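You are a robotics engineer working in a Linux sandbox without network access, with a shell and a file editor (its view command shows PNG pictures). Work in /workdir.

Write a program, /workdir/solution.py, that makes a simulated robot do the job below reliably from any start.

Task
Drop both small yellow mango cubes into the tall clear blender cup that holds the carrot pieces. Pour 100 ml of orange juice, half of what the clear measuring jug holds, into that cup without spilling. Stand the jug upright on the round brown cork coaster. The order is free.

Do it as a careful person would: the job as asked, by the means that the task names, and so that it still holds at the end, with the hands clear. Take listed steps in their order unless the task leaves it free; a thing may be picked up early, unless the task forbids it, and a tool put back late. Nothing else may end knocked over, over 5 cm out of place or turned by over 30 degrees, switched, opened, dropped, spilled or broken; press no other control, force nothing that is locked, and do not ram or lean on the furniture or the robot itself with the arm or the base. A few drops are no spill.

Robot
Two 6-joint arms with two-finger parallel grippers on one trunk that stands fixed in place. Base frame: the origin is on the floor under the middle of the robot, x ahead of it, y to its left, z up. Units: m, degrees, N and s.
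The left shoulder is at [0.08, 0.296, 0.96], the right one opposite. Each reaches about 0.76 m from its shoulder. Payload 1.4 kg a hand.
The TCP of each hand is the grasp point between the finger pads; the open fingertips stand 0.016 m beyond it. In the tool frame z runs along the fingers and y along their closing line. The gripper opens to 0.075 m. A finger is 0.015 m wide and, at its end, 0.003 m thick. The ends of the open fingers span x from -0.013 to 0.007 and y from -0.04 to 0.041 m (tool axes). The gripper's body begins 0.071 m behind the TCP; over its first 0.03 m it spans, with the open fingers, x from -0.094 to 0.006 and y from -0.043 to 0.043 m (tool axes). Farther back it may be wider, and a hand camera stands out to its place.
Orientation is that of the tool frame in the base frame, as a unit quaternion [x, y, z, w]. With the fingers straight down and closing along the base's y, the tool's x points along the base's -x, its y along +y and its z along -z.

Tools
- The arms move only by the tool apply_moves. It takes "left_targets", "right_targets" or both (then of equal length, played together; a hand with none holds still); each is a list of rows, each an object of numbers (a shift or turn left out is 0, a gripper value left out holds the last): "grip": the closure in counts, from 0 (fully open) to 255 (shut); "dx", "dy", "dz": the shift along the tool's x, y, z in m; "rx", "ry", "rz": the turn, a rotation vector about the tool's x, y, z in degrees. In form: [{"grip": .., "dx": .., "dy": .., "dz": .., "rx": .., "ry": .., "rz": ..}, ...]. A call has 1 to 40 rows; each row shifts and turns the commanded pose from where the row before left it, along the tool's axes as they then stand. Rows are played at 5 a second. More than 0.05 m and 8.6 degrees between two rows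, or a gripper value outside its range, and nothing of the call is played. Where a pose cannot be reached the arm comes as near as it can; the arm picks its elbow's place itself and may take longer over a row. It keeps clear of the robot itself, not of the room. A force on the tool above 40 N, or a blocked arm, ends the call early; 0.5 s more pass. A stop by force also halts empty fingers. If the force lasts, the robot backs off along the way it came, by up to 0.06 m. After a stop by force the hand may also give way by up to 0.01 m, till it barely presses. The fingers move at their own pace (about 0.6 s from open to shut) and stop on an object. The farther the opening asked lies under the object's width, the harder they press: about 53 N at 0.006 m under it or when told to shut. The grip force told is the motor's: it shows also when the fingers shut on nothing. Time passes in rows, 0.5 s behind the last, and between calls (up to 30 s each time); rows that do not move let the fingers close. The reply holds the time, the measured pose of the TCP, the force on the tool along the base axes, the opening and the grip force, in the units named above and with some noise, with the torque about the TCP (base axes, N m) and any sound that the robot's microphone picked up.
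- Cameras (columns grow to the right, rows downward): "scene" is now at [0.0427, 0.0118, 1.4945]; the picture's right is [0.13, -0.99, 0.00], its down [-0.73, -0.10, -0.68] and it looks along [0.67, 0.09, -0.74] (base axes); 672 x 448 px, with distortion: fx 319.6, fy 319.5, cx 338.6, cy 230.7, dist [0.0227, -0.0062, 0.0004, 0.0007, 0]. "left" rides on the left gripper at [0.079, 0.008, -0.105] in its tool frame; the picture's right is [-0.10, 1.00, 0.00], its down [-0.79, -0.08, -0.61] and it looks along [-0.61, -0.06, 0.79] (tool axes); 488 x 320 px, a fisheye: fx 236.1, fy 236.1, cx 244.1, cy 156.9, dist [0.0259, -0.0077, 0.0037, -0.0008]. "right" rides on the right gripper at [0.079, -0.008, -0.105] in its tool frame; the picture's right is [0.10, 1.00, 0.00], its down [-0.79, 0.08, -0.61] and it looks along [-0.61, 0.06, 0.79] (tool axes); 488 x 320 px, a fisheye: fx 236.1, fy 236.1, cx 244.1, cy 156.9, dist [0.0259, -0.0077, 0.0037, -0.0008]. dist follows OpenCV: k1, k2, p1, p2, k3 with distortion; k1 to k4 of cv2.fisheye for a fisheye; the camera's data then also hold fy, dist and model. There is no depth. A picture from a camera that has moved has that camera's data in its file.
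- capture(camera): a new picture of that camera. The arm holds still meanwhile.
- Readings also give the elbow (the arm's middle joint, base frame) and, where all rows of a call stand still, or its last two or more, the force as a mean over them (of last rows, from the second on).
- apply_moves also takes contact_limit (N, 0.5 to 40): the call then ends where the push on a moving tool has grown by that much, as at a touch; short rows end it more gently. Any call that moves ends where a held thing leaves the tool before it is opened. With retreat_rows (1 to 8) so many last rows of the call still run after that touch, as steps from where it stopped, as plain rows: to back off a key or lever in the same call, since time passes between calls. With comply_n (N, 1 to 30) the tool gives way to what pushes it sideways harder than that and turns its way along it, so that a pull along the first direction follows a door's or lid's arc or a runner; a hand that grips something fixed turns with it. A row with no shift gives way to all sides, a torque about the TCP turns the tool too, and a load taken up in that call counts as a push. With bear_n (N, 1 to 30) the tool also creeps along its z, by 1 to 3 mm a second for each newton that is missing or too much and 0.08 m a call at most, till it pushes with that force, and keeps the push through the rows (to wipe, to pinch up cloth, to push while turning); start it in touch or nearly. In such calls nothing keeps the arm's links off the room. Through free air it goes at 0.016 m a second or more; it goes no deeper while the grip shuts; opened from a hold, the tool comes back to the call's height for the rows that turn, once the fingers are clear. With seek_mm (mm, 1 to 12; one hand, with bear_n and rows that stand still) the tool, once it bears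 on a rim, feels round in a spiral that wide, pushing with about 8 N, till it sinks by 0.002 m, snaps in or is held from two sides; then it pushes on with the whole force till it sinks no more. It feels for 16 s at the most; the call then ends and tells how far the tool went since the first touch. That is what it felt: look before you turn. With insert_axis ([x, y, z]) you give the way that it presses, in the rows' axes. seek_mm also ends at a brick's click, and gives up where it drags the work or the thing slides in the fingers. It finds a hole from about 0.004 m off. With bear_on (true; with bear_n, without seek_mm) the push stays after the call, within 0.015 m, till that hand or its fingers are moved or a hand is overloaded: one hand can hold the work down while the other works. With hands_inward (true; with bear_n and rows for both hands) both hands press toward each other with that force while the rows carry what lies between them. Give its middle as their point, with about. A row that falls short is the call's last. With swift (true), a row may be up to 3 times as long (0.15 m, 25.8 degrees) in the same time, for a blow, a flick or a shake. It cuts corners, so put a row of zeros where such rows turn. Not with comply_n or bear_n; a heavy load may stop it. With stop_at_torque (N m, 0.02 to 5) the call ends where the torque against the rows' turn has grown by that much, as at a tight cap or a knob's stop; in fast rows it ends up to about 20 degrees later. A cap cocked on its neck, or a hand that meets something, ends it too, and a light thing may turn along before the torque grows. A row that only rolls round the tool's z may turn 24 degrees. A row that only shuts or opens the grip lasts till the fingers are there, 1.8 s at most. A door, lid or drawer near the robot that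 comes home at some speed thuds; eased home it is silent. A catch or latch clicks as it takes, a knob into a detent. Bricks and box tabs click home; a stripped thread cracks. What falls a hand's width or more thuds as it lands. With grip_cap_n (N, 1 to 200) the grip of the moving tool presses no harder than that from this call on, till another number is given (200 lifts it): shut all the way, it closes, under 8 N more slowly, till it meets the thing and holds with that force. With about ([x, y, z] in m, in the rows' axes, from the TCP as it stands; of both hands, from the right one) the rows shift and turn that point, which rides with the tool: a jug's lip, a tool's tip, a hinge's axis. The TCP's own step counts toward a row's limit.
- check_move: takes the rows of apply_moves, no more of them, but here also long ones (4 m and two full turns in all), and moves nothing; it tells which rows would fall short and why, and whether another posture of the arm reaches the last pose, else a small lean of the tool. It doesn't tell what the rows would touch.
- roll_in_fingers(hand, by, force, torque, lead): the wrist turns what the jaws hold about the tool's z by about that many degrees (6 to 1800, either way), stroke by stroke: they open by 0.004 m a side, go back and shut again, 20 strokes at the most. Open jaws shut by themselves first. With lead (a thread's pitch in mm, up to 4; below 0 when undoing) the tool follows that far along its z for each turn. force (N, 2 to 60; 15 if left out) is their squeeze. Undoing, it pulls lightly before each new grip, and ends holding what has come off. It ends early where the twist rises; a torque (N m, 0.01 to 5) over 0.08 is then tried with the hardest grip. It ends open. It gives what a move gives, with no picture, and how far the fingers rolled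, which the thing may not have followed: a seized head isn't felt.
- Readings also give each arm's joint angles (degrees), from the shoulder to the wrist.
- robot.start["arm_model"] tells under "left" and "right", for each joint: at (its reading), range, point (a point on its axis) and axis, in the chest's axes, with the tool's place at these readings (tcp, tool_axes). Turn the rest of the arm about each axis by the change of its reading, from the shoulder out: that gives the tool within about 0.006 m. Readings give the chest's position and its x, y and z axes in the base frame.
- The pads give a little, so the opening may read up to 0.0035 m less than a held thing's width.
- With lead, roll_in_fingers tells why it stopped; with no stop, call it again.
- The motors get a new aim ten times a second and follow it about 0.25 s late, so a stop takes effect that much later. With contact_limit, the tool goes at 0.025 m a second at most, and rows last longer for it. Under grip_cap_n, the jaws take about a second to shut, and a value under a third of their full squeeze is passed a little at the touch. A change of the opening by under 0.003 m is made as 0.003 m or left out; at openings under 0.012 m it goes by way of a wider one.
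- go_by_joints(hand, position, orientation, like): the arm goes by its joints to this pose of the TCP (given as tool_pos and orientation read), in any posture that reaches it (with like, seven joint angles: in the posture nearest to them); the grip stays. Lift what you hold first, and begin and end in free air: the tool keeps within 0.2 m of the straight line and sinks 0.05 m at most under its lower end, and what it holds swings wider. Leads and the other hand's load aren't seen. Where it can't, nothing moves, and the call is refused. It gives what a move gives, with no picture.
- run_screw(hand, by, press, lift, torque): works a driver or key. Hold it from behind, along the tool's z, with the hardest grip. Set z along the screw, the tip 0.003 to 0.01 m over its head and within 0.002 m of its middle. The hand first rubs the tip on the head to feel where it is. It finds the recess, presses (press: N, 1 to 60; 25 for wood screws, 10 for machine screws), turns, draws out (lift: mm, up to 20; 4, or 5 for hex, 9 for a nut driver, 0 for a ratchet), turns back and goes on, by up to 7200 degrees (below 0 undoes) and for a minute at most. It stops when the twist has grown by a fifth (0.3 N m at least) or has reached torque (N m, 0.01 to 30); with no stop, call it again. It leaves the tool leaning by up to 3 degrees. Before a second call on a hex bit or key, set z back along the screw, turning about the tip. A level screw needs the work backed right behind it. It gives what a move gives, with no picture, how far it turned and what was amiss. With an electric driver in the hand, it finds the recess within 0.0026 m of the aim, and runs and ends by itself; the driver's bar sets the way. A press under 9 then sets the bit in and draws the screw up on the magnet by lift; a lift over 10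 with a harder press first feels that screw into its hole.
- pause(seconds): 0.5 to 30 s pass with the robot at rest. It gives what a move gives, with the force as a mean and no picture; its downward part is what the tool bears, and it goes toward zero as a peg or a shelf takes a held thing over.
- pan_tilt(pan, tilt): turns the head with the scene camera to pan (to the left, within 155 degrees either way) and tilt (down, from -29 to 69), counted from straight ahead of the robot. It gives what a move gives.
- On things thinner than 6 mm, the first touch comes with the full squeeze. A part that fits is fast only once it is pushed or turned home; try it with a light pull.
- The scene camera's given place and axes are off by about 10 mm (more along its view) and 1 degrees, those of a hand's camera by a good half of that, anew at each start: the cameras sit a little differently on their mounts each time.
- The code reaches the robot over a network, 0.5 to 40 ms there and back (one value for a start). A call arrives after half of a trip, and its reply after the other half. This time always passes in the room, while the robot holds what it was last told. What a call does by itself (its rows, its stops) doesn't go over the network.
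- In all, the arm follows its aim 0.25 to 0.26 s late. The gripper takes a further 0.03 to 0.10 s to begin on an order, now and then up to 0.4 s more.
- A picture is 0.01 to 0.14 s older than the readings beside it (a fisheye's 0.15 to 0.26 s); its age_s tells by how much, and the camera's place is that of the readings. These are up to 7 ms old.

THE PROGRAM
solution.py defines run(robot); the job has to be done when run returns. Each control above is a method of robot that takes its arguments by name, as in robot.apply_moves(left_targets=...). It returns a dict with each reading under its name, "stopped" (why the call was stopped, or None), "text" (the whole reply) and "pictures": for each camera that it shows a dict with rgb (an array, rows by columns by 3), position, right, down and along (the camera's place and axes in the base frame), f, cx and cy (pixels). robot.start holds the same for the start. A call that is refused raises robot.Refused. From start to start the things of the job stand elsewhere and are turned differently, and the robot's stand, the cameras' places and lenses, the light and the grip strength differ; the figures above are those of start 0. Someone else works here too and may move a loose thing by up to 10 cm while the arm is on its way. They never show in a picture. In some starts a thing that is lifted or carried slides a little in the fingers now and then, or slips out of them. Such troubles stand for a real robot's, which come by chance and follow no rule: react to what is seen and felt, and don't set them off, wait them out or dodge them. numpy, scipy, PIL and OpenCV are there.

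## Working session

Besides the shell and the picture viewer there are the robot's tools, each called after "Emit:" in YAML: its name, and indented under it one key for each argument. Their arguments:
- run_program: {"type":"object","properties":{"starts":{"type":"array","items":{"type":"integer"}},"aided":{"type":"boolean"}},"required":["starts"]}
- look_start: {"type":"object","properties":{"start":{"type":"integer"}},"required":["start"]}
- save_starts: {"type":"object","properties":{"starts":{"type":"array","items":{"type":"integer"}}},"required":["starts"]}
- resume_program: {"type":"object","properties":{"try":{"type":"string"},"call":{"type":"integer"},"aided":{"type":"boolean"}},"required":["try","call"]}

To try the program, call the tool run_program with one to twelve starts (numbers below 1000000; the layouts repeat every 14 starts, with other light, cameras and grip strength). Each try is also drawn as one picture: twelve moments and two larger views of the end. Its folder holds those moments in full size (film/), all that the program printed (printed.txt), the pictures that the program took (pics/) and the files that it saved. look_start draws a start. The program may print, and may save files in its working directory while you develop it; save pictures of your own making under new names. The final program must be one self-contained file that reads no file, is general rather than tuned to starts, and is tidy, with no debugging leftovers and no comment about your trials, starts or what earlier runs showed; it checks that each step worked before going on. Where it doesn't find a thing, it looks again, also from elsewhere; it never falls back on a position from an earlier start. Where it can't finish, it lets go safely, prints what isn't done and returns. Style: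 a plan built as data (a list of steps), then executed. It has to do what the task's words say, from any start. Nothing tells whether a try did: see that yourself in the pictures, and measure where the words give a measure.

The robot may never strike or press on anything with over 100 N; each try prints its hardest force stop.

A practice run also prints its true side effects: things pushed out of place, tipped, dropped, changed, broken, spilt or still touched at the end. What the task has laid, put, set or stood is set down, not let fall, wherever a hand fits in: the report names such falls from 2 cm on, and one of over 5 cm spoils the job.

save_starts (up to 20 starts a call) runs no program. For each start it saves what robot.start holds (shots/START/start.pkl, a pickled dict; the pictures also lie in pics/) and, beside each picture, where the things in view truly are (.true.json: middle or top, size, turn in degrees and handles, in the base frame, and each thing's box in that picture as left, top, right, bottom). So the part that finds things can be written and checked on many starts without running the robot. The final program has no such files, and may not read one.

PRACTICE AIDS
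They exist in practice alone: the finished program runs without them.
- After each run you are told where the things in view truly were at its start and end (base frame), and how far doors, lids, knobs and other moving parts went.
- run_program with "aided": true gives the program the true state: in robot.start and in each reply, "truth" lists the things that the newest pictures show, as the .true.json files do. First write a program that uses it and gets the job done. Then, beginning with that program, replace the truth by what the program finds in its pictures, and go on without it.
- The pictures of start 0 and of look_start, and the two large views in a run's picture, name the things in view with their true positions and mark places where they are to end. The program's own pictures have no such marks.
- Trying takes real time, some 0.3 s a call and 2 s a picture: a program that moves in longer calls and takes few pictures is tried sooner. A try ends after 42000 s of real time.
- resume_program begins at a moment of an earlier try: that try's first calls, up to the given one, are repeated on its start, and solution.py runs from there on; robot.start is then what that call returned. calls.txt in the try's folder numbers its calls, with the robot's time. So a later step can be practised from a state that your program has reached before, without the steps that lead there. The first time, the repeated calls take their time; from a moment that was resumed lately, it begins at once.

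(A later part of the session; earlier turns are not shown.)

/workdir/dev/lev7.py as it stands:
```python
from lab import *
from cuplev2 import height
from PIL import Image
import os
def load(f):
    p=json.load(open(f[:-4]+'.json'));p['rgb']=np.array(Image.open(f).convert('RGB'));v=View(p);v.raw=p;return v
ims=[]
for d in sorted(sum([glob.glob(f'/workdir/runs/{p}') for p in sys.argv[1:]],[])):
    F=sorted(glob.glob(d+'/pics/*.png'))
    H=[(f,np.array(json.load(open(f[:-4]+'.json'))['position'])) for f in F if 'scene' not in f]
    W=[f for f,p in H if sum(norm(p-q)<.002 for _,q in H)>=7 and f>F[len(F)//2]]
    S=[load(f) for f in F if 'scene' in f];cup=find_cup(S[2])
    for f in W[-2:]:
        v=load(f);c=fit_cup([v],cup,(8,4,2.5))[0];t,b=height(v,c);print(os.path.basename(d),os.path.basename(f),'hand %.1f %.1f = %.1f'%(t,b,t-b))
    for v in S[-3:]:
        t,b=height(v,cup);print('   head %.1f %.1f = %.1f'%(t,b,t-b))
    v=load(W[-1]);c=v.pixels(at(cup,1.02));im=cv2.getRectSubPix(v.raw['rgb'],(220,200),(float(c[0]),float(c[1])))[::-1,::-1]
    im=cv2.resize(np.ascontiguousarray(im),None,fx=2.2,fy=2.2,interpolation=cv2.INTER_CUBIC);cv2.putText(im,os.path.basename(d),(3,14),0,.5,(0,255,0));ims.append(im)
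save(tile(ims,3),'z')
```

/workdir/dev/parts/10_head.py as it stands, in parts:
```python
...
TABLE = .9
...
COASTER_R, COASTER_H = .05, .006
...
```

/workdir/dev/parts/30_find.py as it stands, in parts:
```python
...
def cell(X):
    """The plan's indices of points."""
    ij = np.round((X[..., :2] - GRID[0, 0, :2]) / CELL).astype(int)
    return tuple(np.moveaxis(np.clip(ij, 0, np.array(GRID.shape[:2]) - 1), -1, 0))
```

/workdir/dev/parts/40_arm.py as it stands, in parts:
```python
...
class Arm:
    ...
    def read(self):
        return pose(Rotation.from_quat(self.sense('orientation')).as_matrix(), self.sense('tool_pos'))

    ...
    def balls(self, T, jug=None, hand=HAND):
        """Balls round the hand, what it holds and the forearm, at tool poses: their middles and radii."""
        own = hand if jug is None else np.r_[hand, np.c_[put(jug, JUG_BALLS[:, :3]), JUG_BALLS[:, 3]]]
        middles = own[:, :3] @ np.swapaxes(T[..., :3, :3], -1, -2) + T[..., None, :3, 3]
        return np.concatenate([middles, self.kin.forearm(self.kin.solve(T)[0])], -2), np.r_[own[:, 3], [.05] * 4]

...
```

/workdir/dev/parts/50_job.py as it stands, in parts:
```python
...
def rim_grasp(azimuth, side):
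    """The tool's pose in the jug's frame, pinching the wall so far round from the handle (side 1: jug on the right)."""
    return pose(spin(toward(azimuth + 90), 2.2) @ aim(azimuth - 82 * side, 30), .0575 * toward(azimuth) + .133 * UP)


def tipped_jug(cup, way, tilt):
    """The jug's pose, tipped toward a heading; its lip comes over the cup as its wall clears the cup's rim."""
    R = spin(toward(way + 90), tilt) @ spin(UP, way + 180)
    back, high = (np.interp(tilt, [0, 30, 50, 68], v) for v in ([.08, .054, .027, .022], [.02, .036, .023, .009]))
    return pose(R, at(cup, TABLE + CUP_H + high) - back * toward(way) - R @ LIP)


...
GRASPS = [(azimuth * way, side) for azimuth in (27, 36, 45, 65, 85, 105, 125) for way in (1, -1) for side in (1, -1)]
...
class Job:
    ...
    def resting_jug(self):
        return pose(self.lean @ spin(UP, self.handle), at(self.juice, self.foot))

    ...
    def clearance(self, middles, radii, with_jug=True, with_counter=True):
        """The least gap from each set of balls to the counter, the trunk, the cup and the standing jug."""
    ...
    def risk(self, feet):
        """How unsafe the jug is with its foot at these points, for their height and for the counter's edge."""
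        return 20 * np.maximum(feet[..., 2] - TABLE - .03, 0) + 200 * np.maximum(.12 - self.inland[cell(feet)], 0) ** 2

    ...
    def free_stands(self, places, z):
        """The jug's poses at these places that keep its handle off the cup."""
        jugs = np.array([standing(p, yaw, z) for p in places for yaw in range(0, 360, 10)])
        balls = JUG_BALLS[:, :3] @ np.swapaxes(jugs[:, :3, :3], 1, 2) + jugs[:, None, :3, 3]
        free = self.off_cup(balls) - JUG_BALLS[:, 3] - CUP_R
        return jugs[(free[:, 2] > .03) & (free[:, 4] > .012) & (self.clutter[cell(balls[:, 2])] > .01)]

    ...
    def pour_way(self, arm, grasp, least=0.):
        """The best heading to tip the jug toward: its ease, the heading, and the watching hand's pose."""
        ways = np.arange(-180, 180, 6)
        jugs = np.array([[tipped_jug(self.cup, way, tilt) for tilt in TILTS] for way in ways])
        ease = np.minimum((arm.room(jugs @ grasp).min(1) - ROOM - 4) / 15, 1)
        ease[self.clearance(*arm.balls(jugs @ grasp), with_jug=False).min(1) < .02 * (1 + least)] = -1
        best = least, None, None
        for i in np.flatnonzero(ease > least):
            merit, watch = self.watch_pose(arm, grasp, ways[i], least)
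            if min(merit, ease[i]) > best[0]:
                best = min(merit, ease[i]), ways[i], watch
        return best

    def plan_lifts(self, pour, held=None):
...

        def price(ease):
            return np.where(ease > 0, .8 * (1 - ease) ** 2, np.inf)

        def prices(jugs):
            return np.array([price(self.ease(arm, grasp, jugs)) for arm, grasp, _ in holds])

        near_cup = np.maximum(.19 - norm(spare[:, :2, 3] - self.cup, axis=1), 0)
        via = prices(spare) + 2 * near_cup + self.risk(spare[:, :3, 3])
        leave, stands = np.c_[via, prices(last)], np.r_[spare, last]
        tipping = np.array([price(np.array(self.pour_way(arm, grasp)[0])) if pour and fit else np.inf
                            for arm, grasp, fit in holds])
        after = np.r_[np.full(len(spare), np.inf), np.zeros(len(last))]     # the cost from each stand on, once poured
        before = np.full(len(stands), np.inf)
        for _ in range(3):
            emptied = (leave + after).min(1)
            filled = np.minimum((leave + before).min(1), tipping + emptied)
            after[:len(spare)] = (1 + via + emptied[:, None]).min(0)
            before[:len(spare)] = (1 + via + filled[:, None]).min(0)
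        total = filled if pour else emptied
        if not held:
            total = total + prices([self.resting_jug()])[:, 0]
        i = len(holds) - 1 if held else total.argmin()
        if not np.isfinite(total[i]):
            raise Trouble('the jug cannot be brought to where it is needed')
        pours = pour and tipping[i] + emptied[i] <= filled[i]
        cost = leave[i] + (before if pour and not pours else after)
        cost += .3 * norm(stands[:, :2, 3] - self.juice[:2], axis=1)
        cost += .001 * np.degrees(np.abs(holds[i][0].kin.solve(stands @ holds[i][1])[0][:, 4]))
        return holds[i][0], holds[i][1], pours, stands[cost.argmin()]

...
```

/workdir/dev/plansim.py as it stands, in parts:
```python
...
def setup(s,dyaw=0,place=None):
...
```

```bash
cd /workdir/dev; python3 - <<'E'
p='parts/50_job.py';s=open(p).read()
s=s.replace('''        ease[self.clearance(*arm.balls(jugs @ grasp), with_jug=False).min(1) < .02 * (1 + least)] = -1
        best = least, None, None
''','''        ease[self.clearance(*arm.balls(jugs @ grasp), with_jug=False).min(1) < .02 * (1 + least)] = -1
        feet = jugs[:, 0, :3, 3]        # the jug is best raised over bare counter
        bare = np.minimum(self.clutter[cell(feet)], norm(feet[:, :2] - self.coaster, axis=1) - COASTER_R)
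        ease = np.minimum(ease, np.interp(bare, [.03, .07], [.25, 1]))
        best = least, None, None
''')
s=s.replace('''        tipping = np.array([price(np.array(self.pour_way(arm, grasp)[0])) if pour and fit else np.inf
                            for arm, grasp, fit in holds])
''','''        tipping = 2.5 * price(np.array([pour and fit and self.pour_way(arm, grasp)[0] for arm, grasp, fit in holds]))
''')
open(p,'w').write(s)
E
python3 lint.py; time python3 plansim.py '[0]'
```

```text
unused set() long []
6    0 lifts 2 path 0.73 off 0.00 high 0.06 max 0.065 6s L1.0 stand(0.55,0.32 in 242) L1.0 pour0.9@72 coaster 144 clutter 100 inland 180
7    0 lifts 2 path 0.71 off 0.00 high 0.07 max 0.065 6s L1.0 stand(0.46,0.40 in 160) L0.9 pour0.9@78 coaster 129 clutter 92 inland 196
8    0 lifts 2 path 0.67 off 0.00 high 0.08 max 0.065 4s L1.0 stand(0.49,0.12 in 138) R1.0 pour0.9@-66 coaster 394 clutter 110 inland 166
9    0 lifts 2 path 0.57 off 0.00 high 0.06 max 0.065 5s L1.0 stand(0.44,0.10 in 132) R1.0 pour0.9@-66 coaster 315 clutter 126 inland 166
10    0 lifts 2 path 0.61 off 0.00 high 0.06 max 0.065 5s L1.0 stand(0.44,0.18 in 132) R1.0 pour0.9@-66 coaster 366 clutter 134 inland 166
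11    0 lifts 1 path 0.54 off 0.00 high 0.06 max 0.065 4s R1.0 pour0.9@-66 coaster 392 clutter 135 inland 166
12    0 lifts 2 path 0.67 off 0.00 high 0.11 max 0.065 5s L0.2 stand(0.49,0.24 in 138) L0.6 pour0.9@60 coaster 127 clutter 136 inland 152
13    0 lifts 2 path 0.53 off 0.00 high 0.07 max 0.065 5s L1.0 stand(0.46,0.15 in 110) R1.0 pour0.9@-54 coaster 319 clutter 106 inland 140
0    0 lifts 2 path 1.03 off 0.00 high 0.06 max 0.065 6s L1.0 stand(0.44,-0.18 in 132) R1.0 pour0.9@-66 coaster 178 clutter 140 inland 166
1    0 lifts 2 path 0.55 off 0.00 high 0.07 max 0.065 6s L1.0 stand(0.44,0.12 in 132) R1.0 pour0.9@-78 coaster 300 clutter 126 inland 196
2    0 lifts 2 path 0.57 off 0.00 high 0.06 max 0.065 6s L1.0 stand(0.44,0.18 in 132) R1.0 pour0.9@-66 coaster 370 clutter 141 inland 166
3    0 lifts 2 path 1.52 off 0.00 high 0.07 max 0.065 6s R1.0 stand(0.49,-0.35 in 188) R0.9 pour0.9@-78 coaster 325 clutter 119 inland 196
4    0 lifts 2 path 1.22 off 0.00 high 0.08 max 0.065 6s L1.0 stand(0.44,-0.07 in 132) R1.0 pour0.5@-36 coaster 384 clutter 148 inland 106
5    0 lifts 2 path 0.53 off 0.00 high 0.07 max 0.065 4s L1.0 stand(0.52,0.26 in 166) L0.9 pour0.2@66 coaster 63 clutter 114 inland 166
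mean [1.929, 0.747, 0.0, 0.069, 0.065]
real	0m39.716s
user	1m17.422s
sys	0m0.437s
```

```bash
cd /workdir/dev; cat > p5.py <<'E'
from plansim import *
np.set_printoptions(precision=3,suppress=True)
for s in eval(sys.argv[1]):
    job=setup(1000+(s-6)%14)
    print('layout',s,'cup',job.cup,'coaster',job.coaster,'jug',job.juice,job.handle)
    last=job.free_stands([job.coaster],TABLE+COASTER_H)
    for arm in job.arms:
        for g in GRASPS:
            if abs(g[0])>=50: continue
            grasp=rim_grasp(*g);e,way,w=job.pour_way(arm,grasp)
            if way is None: continue
            up=tipped_jug(job.cup,way,0)
            print(' ',arm.side,g,'pour %.2f way %d coaster %.0f'%(e,way,1e3*norm(up[:2,3]-job.coaster)),'take %.2f'%job.ease(arm,grasp,[job.resting_jug()])[0],'leave %.2f'%job.ease(arm,grasp,last).max())
E
python3 p5.py '[5,4,3,12]'
```

```text
layout 5 cup [0.58  0.049] coaster [ 0.476 -0.132] jug [0.505 0.262 0.03 ] 25.0
  left (-27, -1) pour 0.25 way 48 coaster 71 take -2.62 leave 1.00
  left (-36, -1) pour 0.25 way 66 coaster 63 take -1.90 leave 1.00
layout 4 cup [0.53  0.099] coaster [ 0.453 -0.196] jug [0.587 0.249 0.03 ] 89.0
  left (-27, -1) pour 0.88 way 72 coaster 157 take -4.70 leave 0.22
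  left (36, 1) pour 0.13 way -144 coaster 430 take 1.00 leave 0.20
  left (-36, -1) pour 0.82 way 90 coaster 166 take -4.57 leave 0.22
  left (45, 1) pour 0.10 way -144 coaster 430 take 0.74 leave 0.21
  left (-45, -1) pour 0.17 way 102 coaster 185 take -4.40 leave 0.22
  right (27, 1) pour 0.53 way -36 coaster 384 take -1.07 leave 1.00
  right (36, 1) pour 0.13 way -36 coaster 384 take -1.07 leave 1.00
layout 3 cup [ 0.53  -0.051] coaster [ 0.5   -0.231] jug [0.436 0.132 0.03 ] -114.0
  left (-27, -1) pour 0.75 way 42 coaster 114 take 1.00 leave -1.07
  left (-36, -1) pour 0.31 way 54 coaster 83 take 1.00 leave -1.07
  right (27, 1) pour 0.88 way -78 coaster 325 take -4.74 leave 1.00
  right (36, 1) pour 0.72 way -78 coaster 325 take -4.81 leave 1.00
  right (-36, -1) pour 0.06 way 144 coaster 176 take -4.28 leave 1.00
  right (45, 1) pour 0.14 way -90 coaster 329 take -4.85 leave 1.00
  right (-45, -1) pour 0.10 way 144 coaster 176 take -4.51 leave 1.00
layout 12 cup [0.58  0.049] coaster [0.428 0.021] jug [0.624 0.213 0.03 ] 108.0
  left (-27, -1) pour 0.88 way 60 coaster 127 take -4.81 leave 1.00
  left (-36, -1) pour 0.52 way 66 coaster 141 take -4.75 leave 1.00
```

```bash
cd /workdir/dev; sed -i 's/np.interp(bare, \[.03, .07\], \[.25, 1\])/np.interp(bare, [0, .07], [.15, 1])/' parts/50_job.py; python3 lint.py; time python3 plansim.py '[0,-40,75,160]' | cut -c1-170 | sed 's/ off 0.00//; s/ clutter/ cl/; s/ inland/ in/; s/ coaster/ co/'
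```

```text
unused set() long []
6    0 lifts 2 path 0.73 high 0.06 max 0.065 6s L1.0 stand(0.55,0.32 in 242) L1.0 pour0.9@72 co 144 cl 100 in 180
6  -40 lifts 2 path 0.72 high 0.06 max 0.065 6s L1.0 stand(0.55,0.32 in 242) L1.0 pour0.9@72 co 144 cl 100 in 180
6   75 lifts 2 path 0.83 high 0.06 max 0.065 6s L0.7 stand(0.60,0.32 in 186) L0.8 pour0.9@72 co 144 cl 100 in 180
6  160 lifts 2 path 0.72 high 0.06 max 0.065 6s L1.0 stand(0.55,0.32 in 242) L1.0 pour0.9@72 co 144 cl 100 in 180
7    0 lifts 2 path 0.71 high 0.07 max 0.065 6s L1.0 stand(0.46,0.40 in 160) L0.9 pour0.9@78 co 129 cl 92 in 196
7  -40 lifts 1 path 0.77 high 0.07 max 0.065 4s L0.4 pour0.9@78 co 129 cl 92 in 196
7   75 lifts 2 path 0.72 high 0.07 max 0.065 6s L1.0 stand(0.46,0.40 in 160) L0.9 pour0.9@78 co 129 cl 92 in 196
7  160 lifts 2 path 0.70 high 0.07 max 0.065 6s L1.0 stand(0.46,0.40 in 160) L0.4 pour0.9@78 co 129 cl 92 in 196
8    0 lifts 2 path 0.67 high 0.08 max 0.065 5s L1.0 stand(0.49,0.12 in 138) R1.0 pour0.9@-66 co 394 cl 110 in 166
8  -40 lifts 2 path 0.72 high 0.08 max 0.065 5s L1.0 stand(0.46,0.10 in 110) R1.0 pour0.9@-66 co 394 cl 110 in 166
8   75 lifts 2 path 0.66 high 0.08 max 0.065 5s L1.0 stand(0.49,0.12 in 138) R1.0 pour0.9@-66 co 394 cl 110 in 166
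8  160 lifts 2 path 0.67 high 0.08 max 0.065 5s L0.6 stand(0.49,0.12 in 138) R1.0 pour0.9@-66 co 394 cl 110 in 166
9    0 lifts 2 path 0.57 high 0.06 max 0.065 6s L1.0 stand(0.44,0.10 in 132) R1.0 pour0.9@-66 co 315 cl 126 in 166
9  -40 lifts 2 path 0.57 high 0.06 max 0.065 6s L1.0 stand(0.44,0.10 in 132) R1.0 pour0.9@-66 co 315 cl 126 in 166
9   75 lifts 2 path 0.53 high 0.06 max 0.065 6s L1.0 stand(0.44,0.18 in 132) R1.0 pour0.9@-66 co 315 cl 126 in 166
9  160 lifts 2 path 0.54 high 0.06 max 0.065 6s L1.0 stand(0.44,0.18 in 132) R1.0 pour0.9@-66 co 315 cl 126 in 166
10    0 lifts 2 path 0.61 high 0.06 max 0.065 6s L1.0 stand(0.44,0.18 in 132) R1.0 pour0.9@-66 co 366 cl 134 in 166
10  -40 lifts 2 path 0.61 high 0.06 max 0.065 5s L1.0 stand(0.44,0.18 in 132) R1.0 pour0.9@-66 co 366 cl 134 in 166
10   75 lifts 2 path 1.26 high 0.08 max 0.065 5s L1.0 pour0.8@60 co 103 cl 148 in 152 stand(0.44,0.18 in 132) R1.0
10  160 lifts 2 path 0.70 high 0.06 max 0.065 6s L1.0 stand(0.44,0.10 in 132) R1.0 pour0.9@-66 co 366 cl 134 in 166
11    0 lifts 1 path 0.54 high 0.06 max 0.065 4s R1.0 pour0.9@-66 co 392 cl 135 in 166
11  -40 lifts 1 path 0.54 high 0.06 max 0.065 3s R1.0 pour0.6@-66 co 392 cl 135 in 166
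11   75 lifts 2 path 0.57 high 0.06 max 0.065 6s L1.0 stand(0.44,0.18 in 132) R1.0 pour0.9@-66 co 392 cl 135 in 166
11  160 lifts 2 path 1.20 high 0.08 max 0.065 5s L1.0 pour0.9@60 co 135 cl 140 in 152 stand(0.44,0.18 in 132) R1.0
12    0 lifts 2 path 0.64 high 0.09 max 0.065 5s L0.2 stand(0.49,0.24 in 138) L0.6 pour0.9@54 co 112 cl 137 in 140
12  -40 lifts 2 path 0.68 high 0.09 max 0.065 5s L1.0 stand(0.52,0.29 in 166) L0.8 pour0.9@54 co 112 cl 137 in 140
12   75 lifts 2 path 0.65 high 0.09 max 0.065 5s L1.0 stand(0.60,0.26 in 186) L1.0 pour0.9@54 co 112 cl 137 in 140
12  160 lifts 1 path 0.59 high 0.09 max 0.065 3s L0.7 pour0.9@54 co 112 cl 137 in 140
13    0 lifts 2 path 0.53 high 0.07 max 0.065 5s L1.0 stand(0.46,0.15 in 110) R1.0 pour0.9@-54 co 319 cl 106 in 140
13  -40 lifts 2 path 0.57 high 0.07 max 0.065 5s L1.0 stand(0.46,0.10 in 110) R1.0 pour0.9@-54 co 319 cl 106 in 140
13   75 lifts 2 path 0.53 high 0.07 max 0.065 5s L1.0 stand(0.46,0.15 in 110) R1.0 pour0.9@-54 co 319 cl 106 in 140
13  160 lifts 2 path 0.54 high 0.07 max 0.065 5s L0.8 stand(0.46,0.15 in 110) R1.0 pour0.9@-54 co 319 cl 106 in 140
0    0 lifts 2 path 1.03 high 0.06 max 0.065 6s L1.0 stand(0.44,-0.18 in 132) R1.0 pour0.9@-66 co 178 cl 140 in 166
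0  -40 lifts 2 path 1.03 high 0.06 max 0.065 6s L1.0 stand(0.44,-0.18 in 132) R1.0 pour0.9@-66 co 178 cl 140 in 166
0   75 lifts 2 path 0.33 high 0.06 max 0.065 6s L1.0 stand(0.44,0.18 in 132) R1.0 pour0.9@-66 co 178 cl 140 in 166
0  160 lifts 1 path 0.55 high 0.06 max 0.065 4s L0.7 pour0.9@66 co 118 cl 131 in 166
1    0 lifts 2 path 0.55 high 0.07 max 0.065 6s L1.0 stand(0.44,0.12 in 132) R1.0 pour0.9@-78 co 300 cl 126 in 196
1  -40 lifts 2 path 0.54 high 0.07 max 0.065 6s L1.0 stand(0.44,0.12 in 132) R1.0 pour0.9@-78 co 300 cl 126 in 196
1   75 lifts 1 path 0.45 high 0.06 max 0.065 4s L1.0 pour0.2@36 co 55 cl 151 in 106
1  160 lifts 2 path 0.55 high 0.07 max 0.065 6s L1.0 stand(0.44,0.10 in 132) R1.0 pour0.9@-78 co 300 cl 126 in 196
2    0 lifts 2 path 0.57 high 0.06 max 0.065 6s L1.0 stand(0.44,0.18 in 132) R1.0 pour0.9@-66 co 370 cl 141 in 166
2  -40 lifts 2 path 0.66 high 0.10 max 0.065 6s L1.0 stand(0.52,0.26 in 216) L0.9 pour0.9@60 co 135 cl 134 in 152
2   75 lifts 2 path 0.57 high 0.06 max 0.065 6s L1.0 stand(0.44,0.18 in 132) R1.0 pour0.9@-66 co 370 cl 141 in 166
2  160 lifts 1 path 0.61 high 0.10 max 0.065 4s L0.5 pour0.9@60 co 135 cl 134 in 152
3    0 lifts 2 path 1.52 high 0.07 max 0.065 6s R1.0 stand(0.49,-0.35 in 188) R0.9 pour0.9@-78 co 325 cl 119 in 196
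3  -40 lifts 2 path 0.57 high 0.07 max 0.065 6s L1.0 stand(0.44,0.12 in 132) R1.0 pour0.9@-78 co 325 cl 119 in 196
3   75 lifts 2 path 1.72 high 0.15 max 0.067 7s R1.0 stand(0.49,-0.38 in 188) R0.8 pour0.9@-78 co 325 cl 119 in 196
3  160 lifts 2 path 0.57 high 0.07 max 0.065 6s R1.0 stand(0.44,0.12 in 132) R1.0 pour0.9@-78 co 325 cl 119 in 196
4    0 lifts 2 path 1.22 high 0.08 max 0.065 6s L1.0 stand(0.44,-0.07 in 132) R1.0 pour0.5@-36 co 384 cl 148 in 106
4  -40 lifts 2 path 1.22 high 0.08 max 0.065 6s L1.0 stand(0.44,-0.07 in 132) R1.0 pour0.5@-36 co 384 cl 148 in 106
4   75 lifts 2 path 1.18 high 0.08 max 0.065 5s L1.0 stand(0.44,-0.07 in 132) R1.0 pour0.5@-36 co 384 cl 148 in 106
4  160 lifts 1 path 0.71 high 0.12 max 0.065 4s L1.0 pour0.9@72 co 157 cl 128 in 180
5    0 lifts 2 path 0.49 high 0.07 max 0.065 4s L1.0 stand(0.52,0.26 in 166) L0.9 pour0.4@48 co 71 cl 129 in 126
5  -40 lifts 1 path 0.52 high 0.06 max 0.065 3s L1.0 pour0.4@72 co 71 cl 100 in 180
5   75 lifts 2 path 0.61 high 0.06 max 0.065 4s L0.7 stand(0.52,0.29 in 166) L0.8 pour0.4@72 co 71 cl 100 in 180
5  160 lifts 2 path 0.49 high 0.07 max 0.065 4s L1.0 stand(0.52,0.26 in 166) L0.9 pour0.4@48 co 71 cl 129 in 126
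mean [1.839, 0.712, 0.0, 0.072, 0.065]
real	2m31.242s
user	4m57.859s
sys	0m0.834s
```

```bash
cd /workdir/dev; python3 - <<'E'
p='parts/50_job.py';s=open(p).read()
s=s.replace('''        via = prices(spare) + 2 * near_cup + self.risk(spare[:, :3, 3])
''','''        far = norm(spare[:, :2, 3] - self.juice[:2], axis=1)
        via = prices(spare) + 2 * near_cup + .25 * far + self.risk(spare[:, :3, 3])
''')
s=s.replace('''        cost += .3 * norm(stands[:, :2, 3] - self.juice[:2], axis=1)
''','')
open(p,'w').write(s)
E
python3 lint.py; time python3 plansim.py '[0,75]' | cut -c1-170 | sed 's/ off 0.00//; s/ clutter/ cl/; s/ inland/ in/; s/ coaster/ co/'
```

```text
unused set() long []
6    0 lifts 2 path 0.73 high 0.06 max 0.065 6s L1.0 stand(0.55,0.32 in 242) L1.0 pour0.9@72 co 144 cl 100 in 180
6   75 lifts 2 path 0.83 high 0.06 max 0.065 6s L0.7 stand(0.60,0.32 in 186) L0.8 pour0.9@72 co 144 cl 100 in 180
7    0 lifts 2 path 0.81 high 0.07 max 0.065 6s L1.0 stand(0.58,0.40 in 214) L0.9 pour0.9@78 co 129 cl 92 in 196
7   75 lifts 2 path 0.72 high 0.07 max 0.065 6s L1.0 stand(0.46,0.40 in 160) L0.9 pour0.9@78 co 129 cl 92 in 196
8    0 lifts 2 path 0.67 high 0.08 max 0.065 4s L1.0 stand(0.49,0.12 in 138) R1.0 pour0.9@-66 co 394 cl 110 in 166
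8   75 lifts 2 path 0.66 high 0.08 max 0.065 4s L1.0 stand(0.49,0.12 in 138) R1.0 pour0.9@-66 co 394 cl 110 in 166
9    0 lifts 2 path 0.57 high 0.06 max 0.065 5s L1.0 stand(0.44,0.10 in 132) R1.0 pour0.9@-66 co 315 cl 126 in 166
9   75 lifts 2 path 0.53 high 0.06 max 0.065 6s L1.0 stand(0.44,0.18 in 132) R1.0 pour0.9@-66 co 315 cl 126 in 166
10    0 lifts 2 path 0.61 high 0.06 max 0.065 5s L1.0 stand(0.44,0.18 in 132) R1.0 pour0.9@-66 co 366 cl 134 in 166
10   75 lifts 2 path 1.26 high 0.08 max 0.065 5s L1.0 pour0.8@60 co 103 cl 148 in 152 stand(0.44,0.18 in 132) R1.0
11    0 lifts 1 path 0.54 high 0.06 max 0.065 4s R1.0 pour0.9@-66 co 392 cl 135 in 166
11   75 lifts 2 path 0.57 high 0.06 max 0.065 5s L1.0 stand(0.44,0.18 in 132) R1.0 pour0.9@-66 co 392 cl 135 in 166
12    0 lifts 2 path 0.64 high 0.09 max 0.065 5s L0.2 stand(0.49,0.24 in 138) L0.6 pour0.9@54 co 112 cl 137 in 140
12   75 lifts 2 path 0.66 high 0.09 max 0.065 5s L1.0 stand(0.63,0.24 in 158) L1.0 pour0.9@54 co 112 cl 137 in 140
13    0 lifts 2 path 0.53 high 0.07 max 0.065 5s L1.0 stand(0.46,0.15 in 110) R1.0 pour0.9@-54 co 319 cl 106 in 140
13   75 lifts 2 path 0.53 high 0.07 max 0.065 5s L1.0 stand(0.46,0.15 in 110) R1.0 pour0.9@-54 co 319 cl 106 in 140
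0    0 lifts 2 path 0.33 high 0.06 max 0.065 6s L1.0 stand(0.44,0.18 in 132) R1.0 pour0.9@-66 co 178 cl 140 in 166
0   75 lifts 2 path 0.33 high 0.06 max 0.065 6s L1.0 stand(0.44,0.18 in 132) R1.0 pour0.9@-66 co 178 cl 140 in 166
1    0 lifts 2 path 0.50 high 0.07 max 0.065 6s L1.0 stand(0.46,0.12 in 160) R1.0 pour0.9@-78 co 300 cl 126 in 196
1   75 lifts 1 path 0.45 high 0.06 max 0.065 4s L1.0 pour0.2@36 co 55 cl 151 in 106
2    0 lifts 2 path 0.57 high 0.06 max 0.065 6s L1.0 stand(0.44,0.18 in 132) R1.0 pour0.9@-66 co 370 cl 141 in 166
2   75 lifts 2 path 0.57 high 0.06 max 0.065 6s L1.0 stand(0.44,0.18 in 132) R1.0 pour0.9@-66 co 370 cl 141 in 166
3    0 lifts 2 path 0.59 high 0.07 max 0.065 6s L1.0 stand(0.44,0.12 in 132) R0.8 pour0.9@-78 co 325 cl 119 in 196
3   75 lifts 2 path 1.03 high 0.06 max 0.065 5s L0.9 pour0.7@42 co 114 cl 136 in 116 stand(0.44,0.12 in 132) R1.0
4    0 lifts 2 path 1.22 high 0.08 max 0.065 6s L1.0 stand(0.44,-0.07 in 132) R1.0 pour0.5@-36 co 384 cl 148 in 106
4   75 lifts 2 path 1.18 high 0.08 max 0.065 6s L1.0 stand(0.44,-0.07 in 132) R1.0 pour0.5@-36 co 384 cl 148 in 106
5    0 lifts 2 path 0.49 high 0.07 max 0.065 5s L1.0 stand(0.52,0.26 in 166) L0.9 pour0.4@48 co 71 cl 129 in 126
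5   75 lifts 2 path 0.58 high 0.06 max 0.065 5s L1.0 stand(0.52,0.26 in 166) L0.7 pour0.4@72 co 71 cl 100 in 180
mean [1.929, 0.669, 0.0, 0.068, 0.065]
real	1m18.127s
user	2m33.465s
sys	0m0.642s
```

```bash
cd /workdir/dev; cat parts/*.py > ../solution.py; cp ../solution.py old/solution_final_j.py; md5sum ../solution.py; python3 -c "import ast;ast.parse(open('/workdir/solution.py').read())"; df -h /workdir | tail -1; python3 - <<'E'
import glob,random
used={int(d.split('start')[1]) for d in glob.glob('/workdir/runs/*_start*')}
r=random.SystemRandom();out=[]
for lay in [6,7,4,5,3,1,0,9,12,2,8,10,11,13]:
    while True:
        s=r.randrange(2000,71000)*14+lay
        if s not in used and s<1000000: break
    out.append(s)
print(out)
E
```

```text
065899fba942d7a46c23cece0406d7bf  ../solution.py
/dev/vda        252G  4.9G   77G   6% /
[770678, 155393, 555132, 297155, 700199, 77645, 177618, 696845, 490516, 583634, 725040, 813284, 298631, 362669]
```

Emit:
run_program:
  starts: [770678,155393,555132,297155,700199,77645,177618]
  aided: false

```text
start 770678: the program ran to its end; ended at 315 s after 202 calls; force stops 0; side effects: none; picture: runs/095_start770678/film.png
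truly, at the start (base frame, m): mango piece middle [0.612, -0.049, 0.933], turned 147.0 degrees; blender cup middle [0.53, 0.099, 0.995], turned -90.0 degrees; mango piece middle [0.684, -0.195, 0.932], turned 35.0 degrees; measuring jug middle [0.542, 0.299, 0.972], turned 62.0 degrees; coaster middle [0.416, 0.085, 0.903], turned -9.0 degrees; carrot piece middle [0.521, 0.104, 0.938], turned -39.0 degrees; carrot piece middle [0.523, 0.086, 0.985], turned 64.0 degrees; carrot piece middle [0.523, 0.093, 0.961], turned -5.0 degrees; carrot piece middle [0.548, 0.11, 0.964], turned 22.0 degrees; carrot piece middle [0.522, 0.099, 0.915], turned 5.0 degrees; carrot piece middle [0.544, 0.103, 0.914], turned 5.0 degrees; carrot piece middle [0.542, 0.084, 0.941], turned 12.0 degrees; top island utensil unit drawer middle [0.552, 0.43, 0.78], slid to 0.0 (shut 0.0, open 0.475)
truly, at the end (base frame, m): blender cup middle [0.53, 0.099, 0.995], turned -90.0 degrees; measuring jug middle [0.421, 0.071, 0.978], turned -92.0 degrees; coaster middle [0.416, 0.085, 0.903], turned -9.0 degrees
truly, parts that move: top island utensil unit drawer slides from 0 (shut) to 475 (open) mm: 0 at the start, 0 to 0 on the way, 0 at the end; second island utensil unit drawer slides from 0 (shut) to 475 (open) mm: 0 at the start, 0 to 0 on the way, 0 at the end
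Cubes dropped: 2. Juice poured, as seen in the jug: 102 ml.

start 155393: the program ran to its end; ended at 377 s after 245 calls; force stops 0; side effects: none; picture: runs/095_start155393/film.png
truly, at the start (base frame, m): mango piece middle [0.623, 0.08, 0.933], turned 131.0 degrees; blender cup middle [0.53, 0.199, 0.995], turned -90.0 degrees; mango piece middle [0.665, -0.081, 0.932], turned 164.0 degrees; measuring jug middle [0.574, 0.391, 0.972], turned -7.0 degrees; coaster middle [0.406, 0.144, 0.903], turned 118.0 degrees; carrot piece middle [0.523, 0.186, 0.985], turned 64.0 degrees; carrot piece middle [0.523, 0.193, 0.961], turned -5.0 degrees; carrot piece middle [0.521, 0.204, 0.938], turned -39.0 degrees; carrot piece middle [0.522, 0.199, 0.915], turned 5.0 degrees; carrot piece middle [0.548, 0.21, 0.964], turned 22.0 degrees; carrot piece middle [0.542, 0.184, 0.941], turned 12.0 degrees; carrot piece middle [0.544, 0.203, 0.914], turned 5.0 degrees; top island storage unit drawer middle [0.552, -0.57, 0.78], slid to 0.0 (shut 0.0, open 0.475); top island utensil unit drawer middle [0.552, 0.53, 0.78], slid to 0.0 (shut 0.0, open 0.475)
truly, at the end (base frame, m): blender cup middle [0.53, 0.199, 0.995], turned -90.0 degrees; measuring jug middle [0.408, 0.128, 0.978], turned -93.0 degrees; coaster middle [0.406, 0.144, 0.903], turned 118.0 degrees; carrot piece middle [0.523, 0.186, 0.985], turned 64.0 degrees; carrot piece middle [0.521, 0.204, 0.938], turned -38.0 degrees; carrot piece middle [0.523, 0.193, 0.961], turned -4.0 degrees; carrot piece middle [0.548, 0.21, 0.964], turned 22.0 degrees
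truly, parts that move: top island storage unit drawer slides from 0 (shut) to 475 (open) mm: 0 at the start, 0 to 0 on the way, 0 at the end; top island utensil unit drawer slides from 0 (shut) to 475 (open) mm: 0 at the start, 0 to 0 on the way, 0 at the end
Trying to pour 100 ml of juice into the blender cup: the jug has slid down to the fingertips.
Cubes dropped: 2. Juice poured, as seen in the jug: 101 ml.

start 555132: the program ran to its end; ended at 313 s after 196 calls; force stops 0; side effects: none; picture: runs/095_start555132/film.png
truly, at the start (base frame, m): mango piece middle [0.615, -0.049, 0.933], turned -33.0 degrees; blender cup middle [0.53, 0.099, 0.995], turned -90.0 degrees; mango piece middle [0.685, -0.208, 0.932], turned -95.0 degrees; measuring jug middle [0.587, 0.267, 0.972], turned 89.0 degrees; coaster middle [0.453, -0.196, 0.903], turned -85.0 degrees; carrot piece middle [0.521, 0.104, 0.938], turned -39.0 degrees; carrot piece middle [0.523, 0.086, 0.985], turned 64.0 degrees; carrot piece middle [0.523, 0.093, 0.961], turned -5.0 degrees; carrot piece middle [0.548, 0.11, 0.964], turned 22.0 degrees; carrot piece middle [0.522, 0.099, 0.915], turned 5.0 degrees; carrot piece middle [0.544, 0.103, 0.914], turned 5.0 degrees; carrot piece middle [0.542, 0.084, 0.941], turned 12.0 degrees; top island utensil unit drawer middle [0.552, 0.43, 0.78], slid to 0.0 (shut 0.0, open 0.475)
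truly, at the end (base frame, m): blender cup middle [0.53, 0.099, 0.995], turned -90.0 degrees; measuring jug middle [0.455, -0.179, 0.978], turned 79.0 degrees; coaster middle [0.453, -0.196, 0.903], turned -85.0 degrees
truly, parts that move: top island utensil unit drawer slides from 0 (shut) to 475 (open) mm: 0 at the start, 0 to 0 on the way, 0 at the end
Cubes dropped: 2. Juice poured, as seen in the jug: 110 ml.

start 297155: the program ran to its end; ended at 335 s after 216 calls; force stops 0; side effects: none; picture: runs/095_start297155/film.png
truly, at the start (base frame, m): mango piece middle [0.641, -0.088, 0.933], turned 91.0 degrees; blender cup middle [0.58, 0.049, 0.995], turned -90.0 degrees; mango piece middle [0.643, -0.229, 0.932], turned 65.0 degrees; measuring jug middle [0.522, 0.27, 0.972], turned 25.0 degrees; coaster middle [0.476, -0.132, 0.903], turned 34.0 degrees; top island utensil unit drawer middle [0.602, 0.38, 0.78], slid to 0.0 (shut 0.0, open 0.475); right island crockery cupboard door middle [0.404, -0.319, 0.511], turned to 0.0 degrees (shut 0.0, open 108.0); second island utensil unit drawer middle [0.602, 0.38, 0.636], slid to 0.0 (shut 0.0, open 0.475); carrot piece middle [0.571, 0.054, 0.938], turned -39.0 degrees; carrot piece middle [0.572, 0.049, 0.915], turned 5.0 degrees; carrot piece middle [0.594, 0.053, 0.914], turned 5.0 degrees; carrot piece middle [0.573, 0.043, 0.961], turned -5.0 degrees; carrot piece middle [0.573, 0.036, 0.985], turned 64.0 degrees; carrot piece middle [0.598, 0.06, 0.964], turned 22.0 degrees; carrot piece middle [0.592, 0.034, 0.941], turned 12.0 degrees
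truly, at the end (base frame, m): blender cup middle [0.58, 0.049, 0.995], turned -90.0 degrees; measuring jug middle [0.478, -0.15, 0.978], turned -91.0 degrees; coaster middle [0.476, -0.132, 0.903], turned 34.0 degrees
truly, parts that move: top island utensil unit drawer slides from 0 (shut) to 475 (open) mm: 0 at the start, 0 to 0 on the way, 0 at the end; right island crockery cupboard door turns from 0 (shut) to 108 (open) degrees: 0 at the start, 0 to 0 on the way, 0 at the end; second island utensil unit drawer slides from 0 (shut) to 475 (open) mm: 0 at the start, 0 to 0 on the way, 0 at the end
Cubes dropped: 2. Juice poured, as seen in the jug: 107 ml.

start 700199: the program ran to its end; ended at 400 s after 253 calls; force stops 0; side effects: none; picture: runs/095_start700199/film.png
truly, at the start (base frame, m): mango piece middle [0.603, -0.217, 0.933], turned 136.0 degrees; blender cup middle [0.53, -0.051, 0.995], turned -90.0 degrees; mango piece middle [0.614, -0.34, 0.932], turned 119.0 degrees; measuring jug middle [0.428, 0.115, 0.972], turned -114.0 degrees; coaster middle [0.5, -0.231, 0.903], turned 102.0 degrees; top island utensil unit drawer middle [0.552, 0.28, 0.78], slid to 0.0 (shut 0.0, open 0.475); carrot piece middle [0.521, -0.046, 0.938], turned -39.0 degrees; carrot piece middle [0.548, -0.04, 0.964], turned 22.0 degrees; carrot piece middle [0.523, -0.057, 0.961], turned -5.0 degrees; carrot piece middle [0.523, -0.064, 0.985], turned 64.0 degrees; carrot piece middle [0.522, -0.051, 0.915], turned 5.0 degrees; mango middle [0.729, 0.302, 0.926], turned -21.0 degrees; carrot piece middle [0.544, -0.047, 0.914], turned 5.0 degrees; carrot piece middle [0.542, -0.066, 0.941], turned 12.0 degrees
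truly, at the end (base frame, m): blender cup middle [0.53, -0.051, 0.995], turned -90.0 degrees; measuring jug middle [0.502, -0.246, 0.978], turned -109.0 degrees; coaster middle [0.5, -0.231, 0.903], turned 102.0 degrees
truly, parts that move: top island utensil unit drawer slides from 0 (shut) to 475 (open) mm: 0 at the start, 0 to 0 on the way, 0 at the end
Trying to pour 100 ml of juice into the blender cup: stopped in row 9 (left hand): the held thing left the tool; the commanded pose is now the measured one.
Trying to pour 100 ml of juice into the blender cup: stopped in row 7 (left hand): the held thing left the tool; the commanded pose is now the measured one.
Cubes dropped: 2. Juice poured, as seen in the jug: 101 ml.

start 77645: the program ran to its end; ended at 310 s after 202 calls; force stops 0; side effects: none; picture: runs/095_start77645/film.png
truly, at the start (base frame, m): mango piece middle [0.606, -0.175, 0.933], turned 140.0 degrees; blender cup middle [0.53, -0.051, 0.995], turned -90.0 degrees; mango piece middle [0.655, -0.339, 0.932], turned 11.0 degrees; measuring jug middle [0.523, 0.139, 0.972], turned -130.0 degrees; coaster middle [0.412, -0.193, 0.903], turned 45.0 degrees; top island utensil unit drawer middle [0.552, 0.28, 0.78], slid to 0.0 (shut 0.0, open 0.475); carrot piece middle [0.521, -0.046, 0.938], turned -39.0 degrees; carrot piece middle [0.523, -0.057, 0.961], turned -5.0 degrees; carrot piece middle [0.548, -0.04, 0.964], turned 22.0 degrees; carrot piece middle [0.523, -0.064, 0.985], turned 64.0 degrees; carrot piece middle [0.522, -0.051, 0.915], turned 5.0 degrees; carrot piece middle [0.544, -0.047, 0.914], turned 5.0 degrees; carrot piece middle [0.542, -0.066, 0.941], turned 12.0 degrees; mango middle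 [0.729, 0.302, 0.926], turned -21.0 degrees
truly, at the end (base frame, m): blender cup middle [0.53, -0.051, 0.995], turned -90.0 degrees; measuring jug middle [0.411, -0.176, 0.978], turned 90.0 degrees; coaster middle [0.412, -0.193, 0.903], turned 45.0 degrees
truly, parts that move: top island utensil unit drawer slides from 0 (shut) to 475 (open) mm: 0 at the start, 0 to 0 on the way, 0 at the end; second island utensil unit drawer slides from 0 (shut) to 475 (open) mm: 0 at the start, 0 to 0 on the way, 0 at the end
Cubes dropped: 2. Juice poured, as seen in the jug: 95 ml.

start 177618: the program ran to its end; ended at 307 s after 202 calls; force stops 0; side effects: none; picture: runs/095_start177618/film.png
truly, at the start (base frame, m): mango piece middle [0.627, -0.159, 0.933], turned 178.0 degrees; blender cup middle [0.53, -0.001, 0.995], turned -90.0 degrees; mango piece middle [0.593, -0.296, 0.932], turned 89.0 degrees; measuring jug middle [0.436, 0.229, 0.972], turned 75.0 degrees; coaster middle [0.411, -0.034, 0.903], turned 107.0 degrees; carrot piece middle [0.521, 0.004, 0.938], turned -39.0 degrees; carrot piece middle [0.523, -0.007, 0.961], turned -5.0 degrees; carrot piece middle [0.523, -0.014, 0.985], turned 64.0 degrees; carrot piece middle [0.548, 0.01, 0.964], turned 22.0 degrees; carrot piece middle [0.522, -0.001, 0.915], turned 5.0 degrees; carrot piece middle [0.544, 0.003, 0.914], turned 5.0 degrees; top island utensil unit drawer middle [0.552, 0.33, 0.78], slid to 0.0 (shut 0.0, open 0.475); carrot piece middle [0.542, -0.016, 0.941], turned 12.0 degrees
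truly, at the end (base frame, m): blender cup middle [0.53, -0.001, 0.995], turned -90.0 degrees; measuring jug middle [0.411, -0.014, 0.978], turned 96.0 degrees; coaster middle [0.411, -0.034, 0.903], turned 107.0 degrees
truly, parts that move: top island utensil unit drawer slides from 0 (shut) to 475 (open) mm: 0 at the start, 0 to 0 on the way, 0 at the end; second island utensil unit drawer slides from 0 (shut) to 475 (open) mm: 0 at the start, 0 to 0 on the way, 0 at the end
Cubes dropped: 2. Juice poured, as seen in the jug: 102 ml.
```

```bash
cd /workdir/dev; md5sum ../solution.py; python3 verify.py '095_*'
```

```text
065899fba942d7a46c23cece0406d7bf  ../solution.py
095_start155393 cup level 46.3 mm -> about 78 ml
095_start177618 cup level 56.4 mm -> about 98 ml
095_start297155 cup level 54.5 mm -> about 94 ml
095_start555132 cup level 56.1 mm -> about 97 ml
095_start700199 cup level 63.8 mm -> about 113 ml
095_start770678 cup level 60.3 mm -> about 106 ml
095_start77645 cup level 55.8 mm -> about 97 ml
```

View /workdir/pics/z.png

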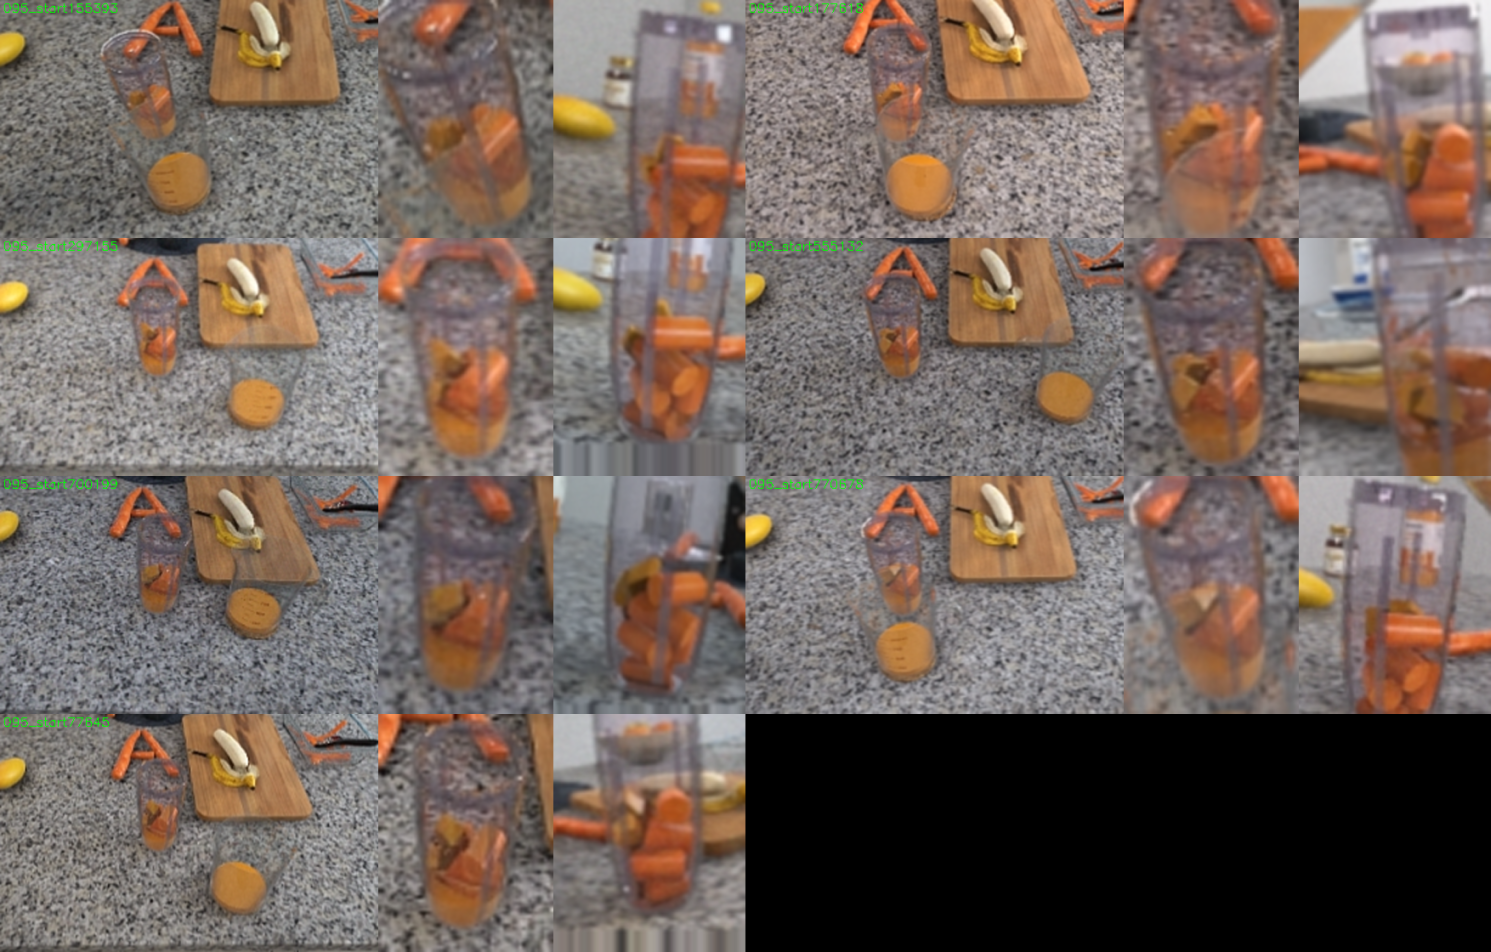

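```bash
cd /workdir/dev; python3 lev7.py '095_*' '083_start100695' 2>/dev/null | grep -v '^   head'; python3 - <<'E'
from PIL import Image
im=Image.open('/workdir/pics/z.png');print(im.size)
E
```

```text
083_start100695 162_right.png hand 63.6 -11.6 = 75.2
083_start100695 165_right.png hand 64.0 -11.4 = 75.3
095_start155393 256_right.png hand 68.8 -5.3 = 74.1
095_start155393 258_right.png hand 68.4 -10.5 = 78.9
095_start177618 209_left.png hand 68.9 -0.9 = 69.8
095_start177618 211_left.png hand 67.7 17.7 = 50.0
095_start297155 222_right.png hand 67.2 nan = nan
095_start297155 225_right.png hand 68.5 nan = nan
095_start555132 203_left.png hand 37.1 nan = nan
095_start555132 206_left.png hand 40.9 nan = nan
095_start700199 226_right.png hand 67.7 nan = nan
095_start700199 228_right.png hand 54.9 7.2 = 47.7
095_start770678 210_right.png hand 41.5 nan = nan
095_start770678 212_right.png hand 50.1 nan = nan
095_start77645 210_left.png hand 54.4 8.7 = 45.7
095_start77645 212_left.png hand 54.0 8.3 = 45.7
(1452, 1320)
```

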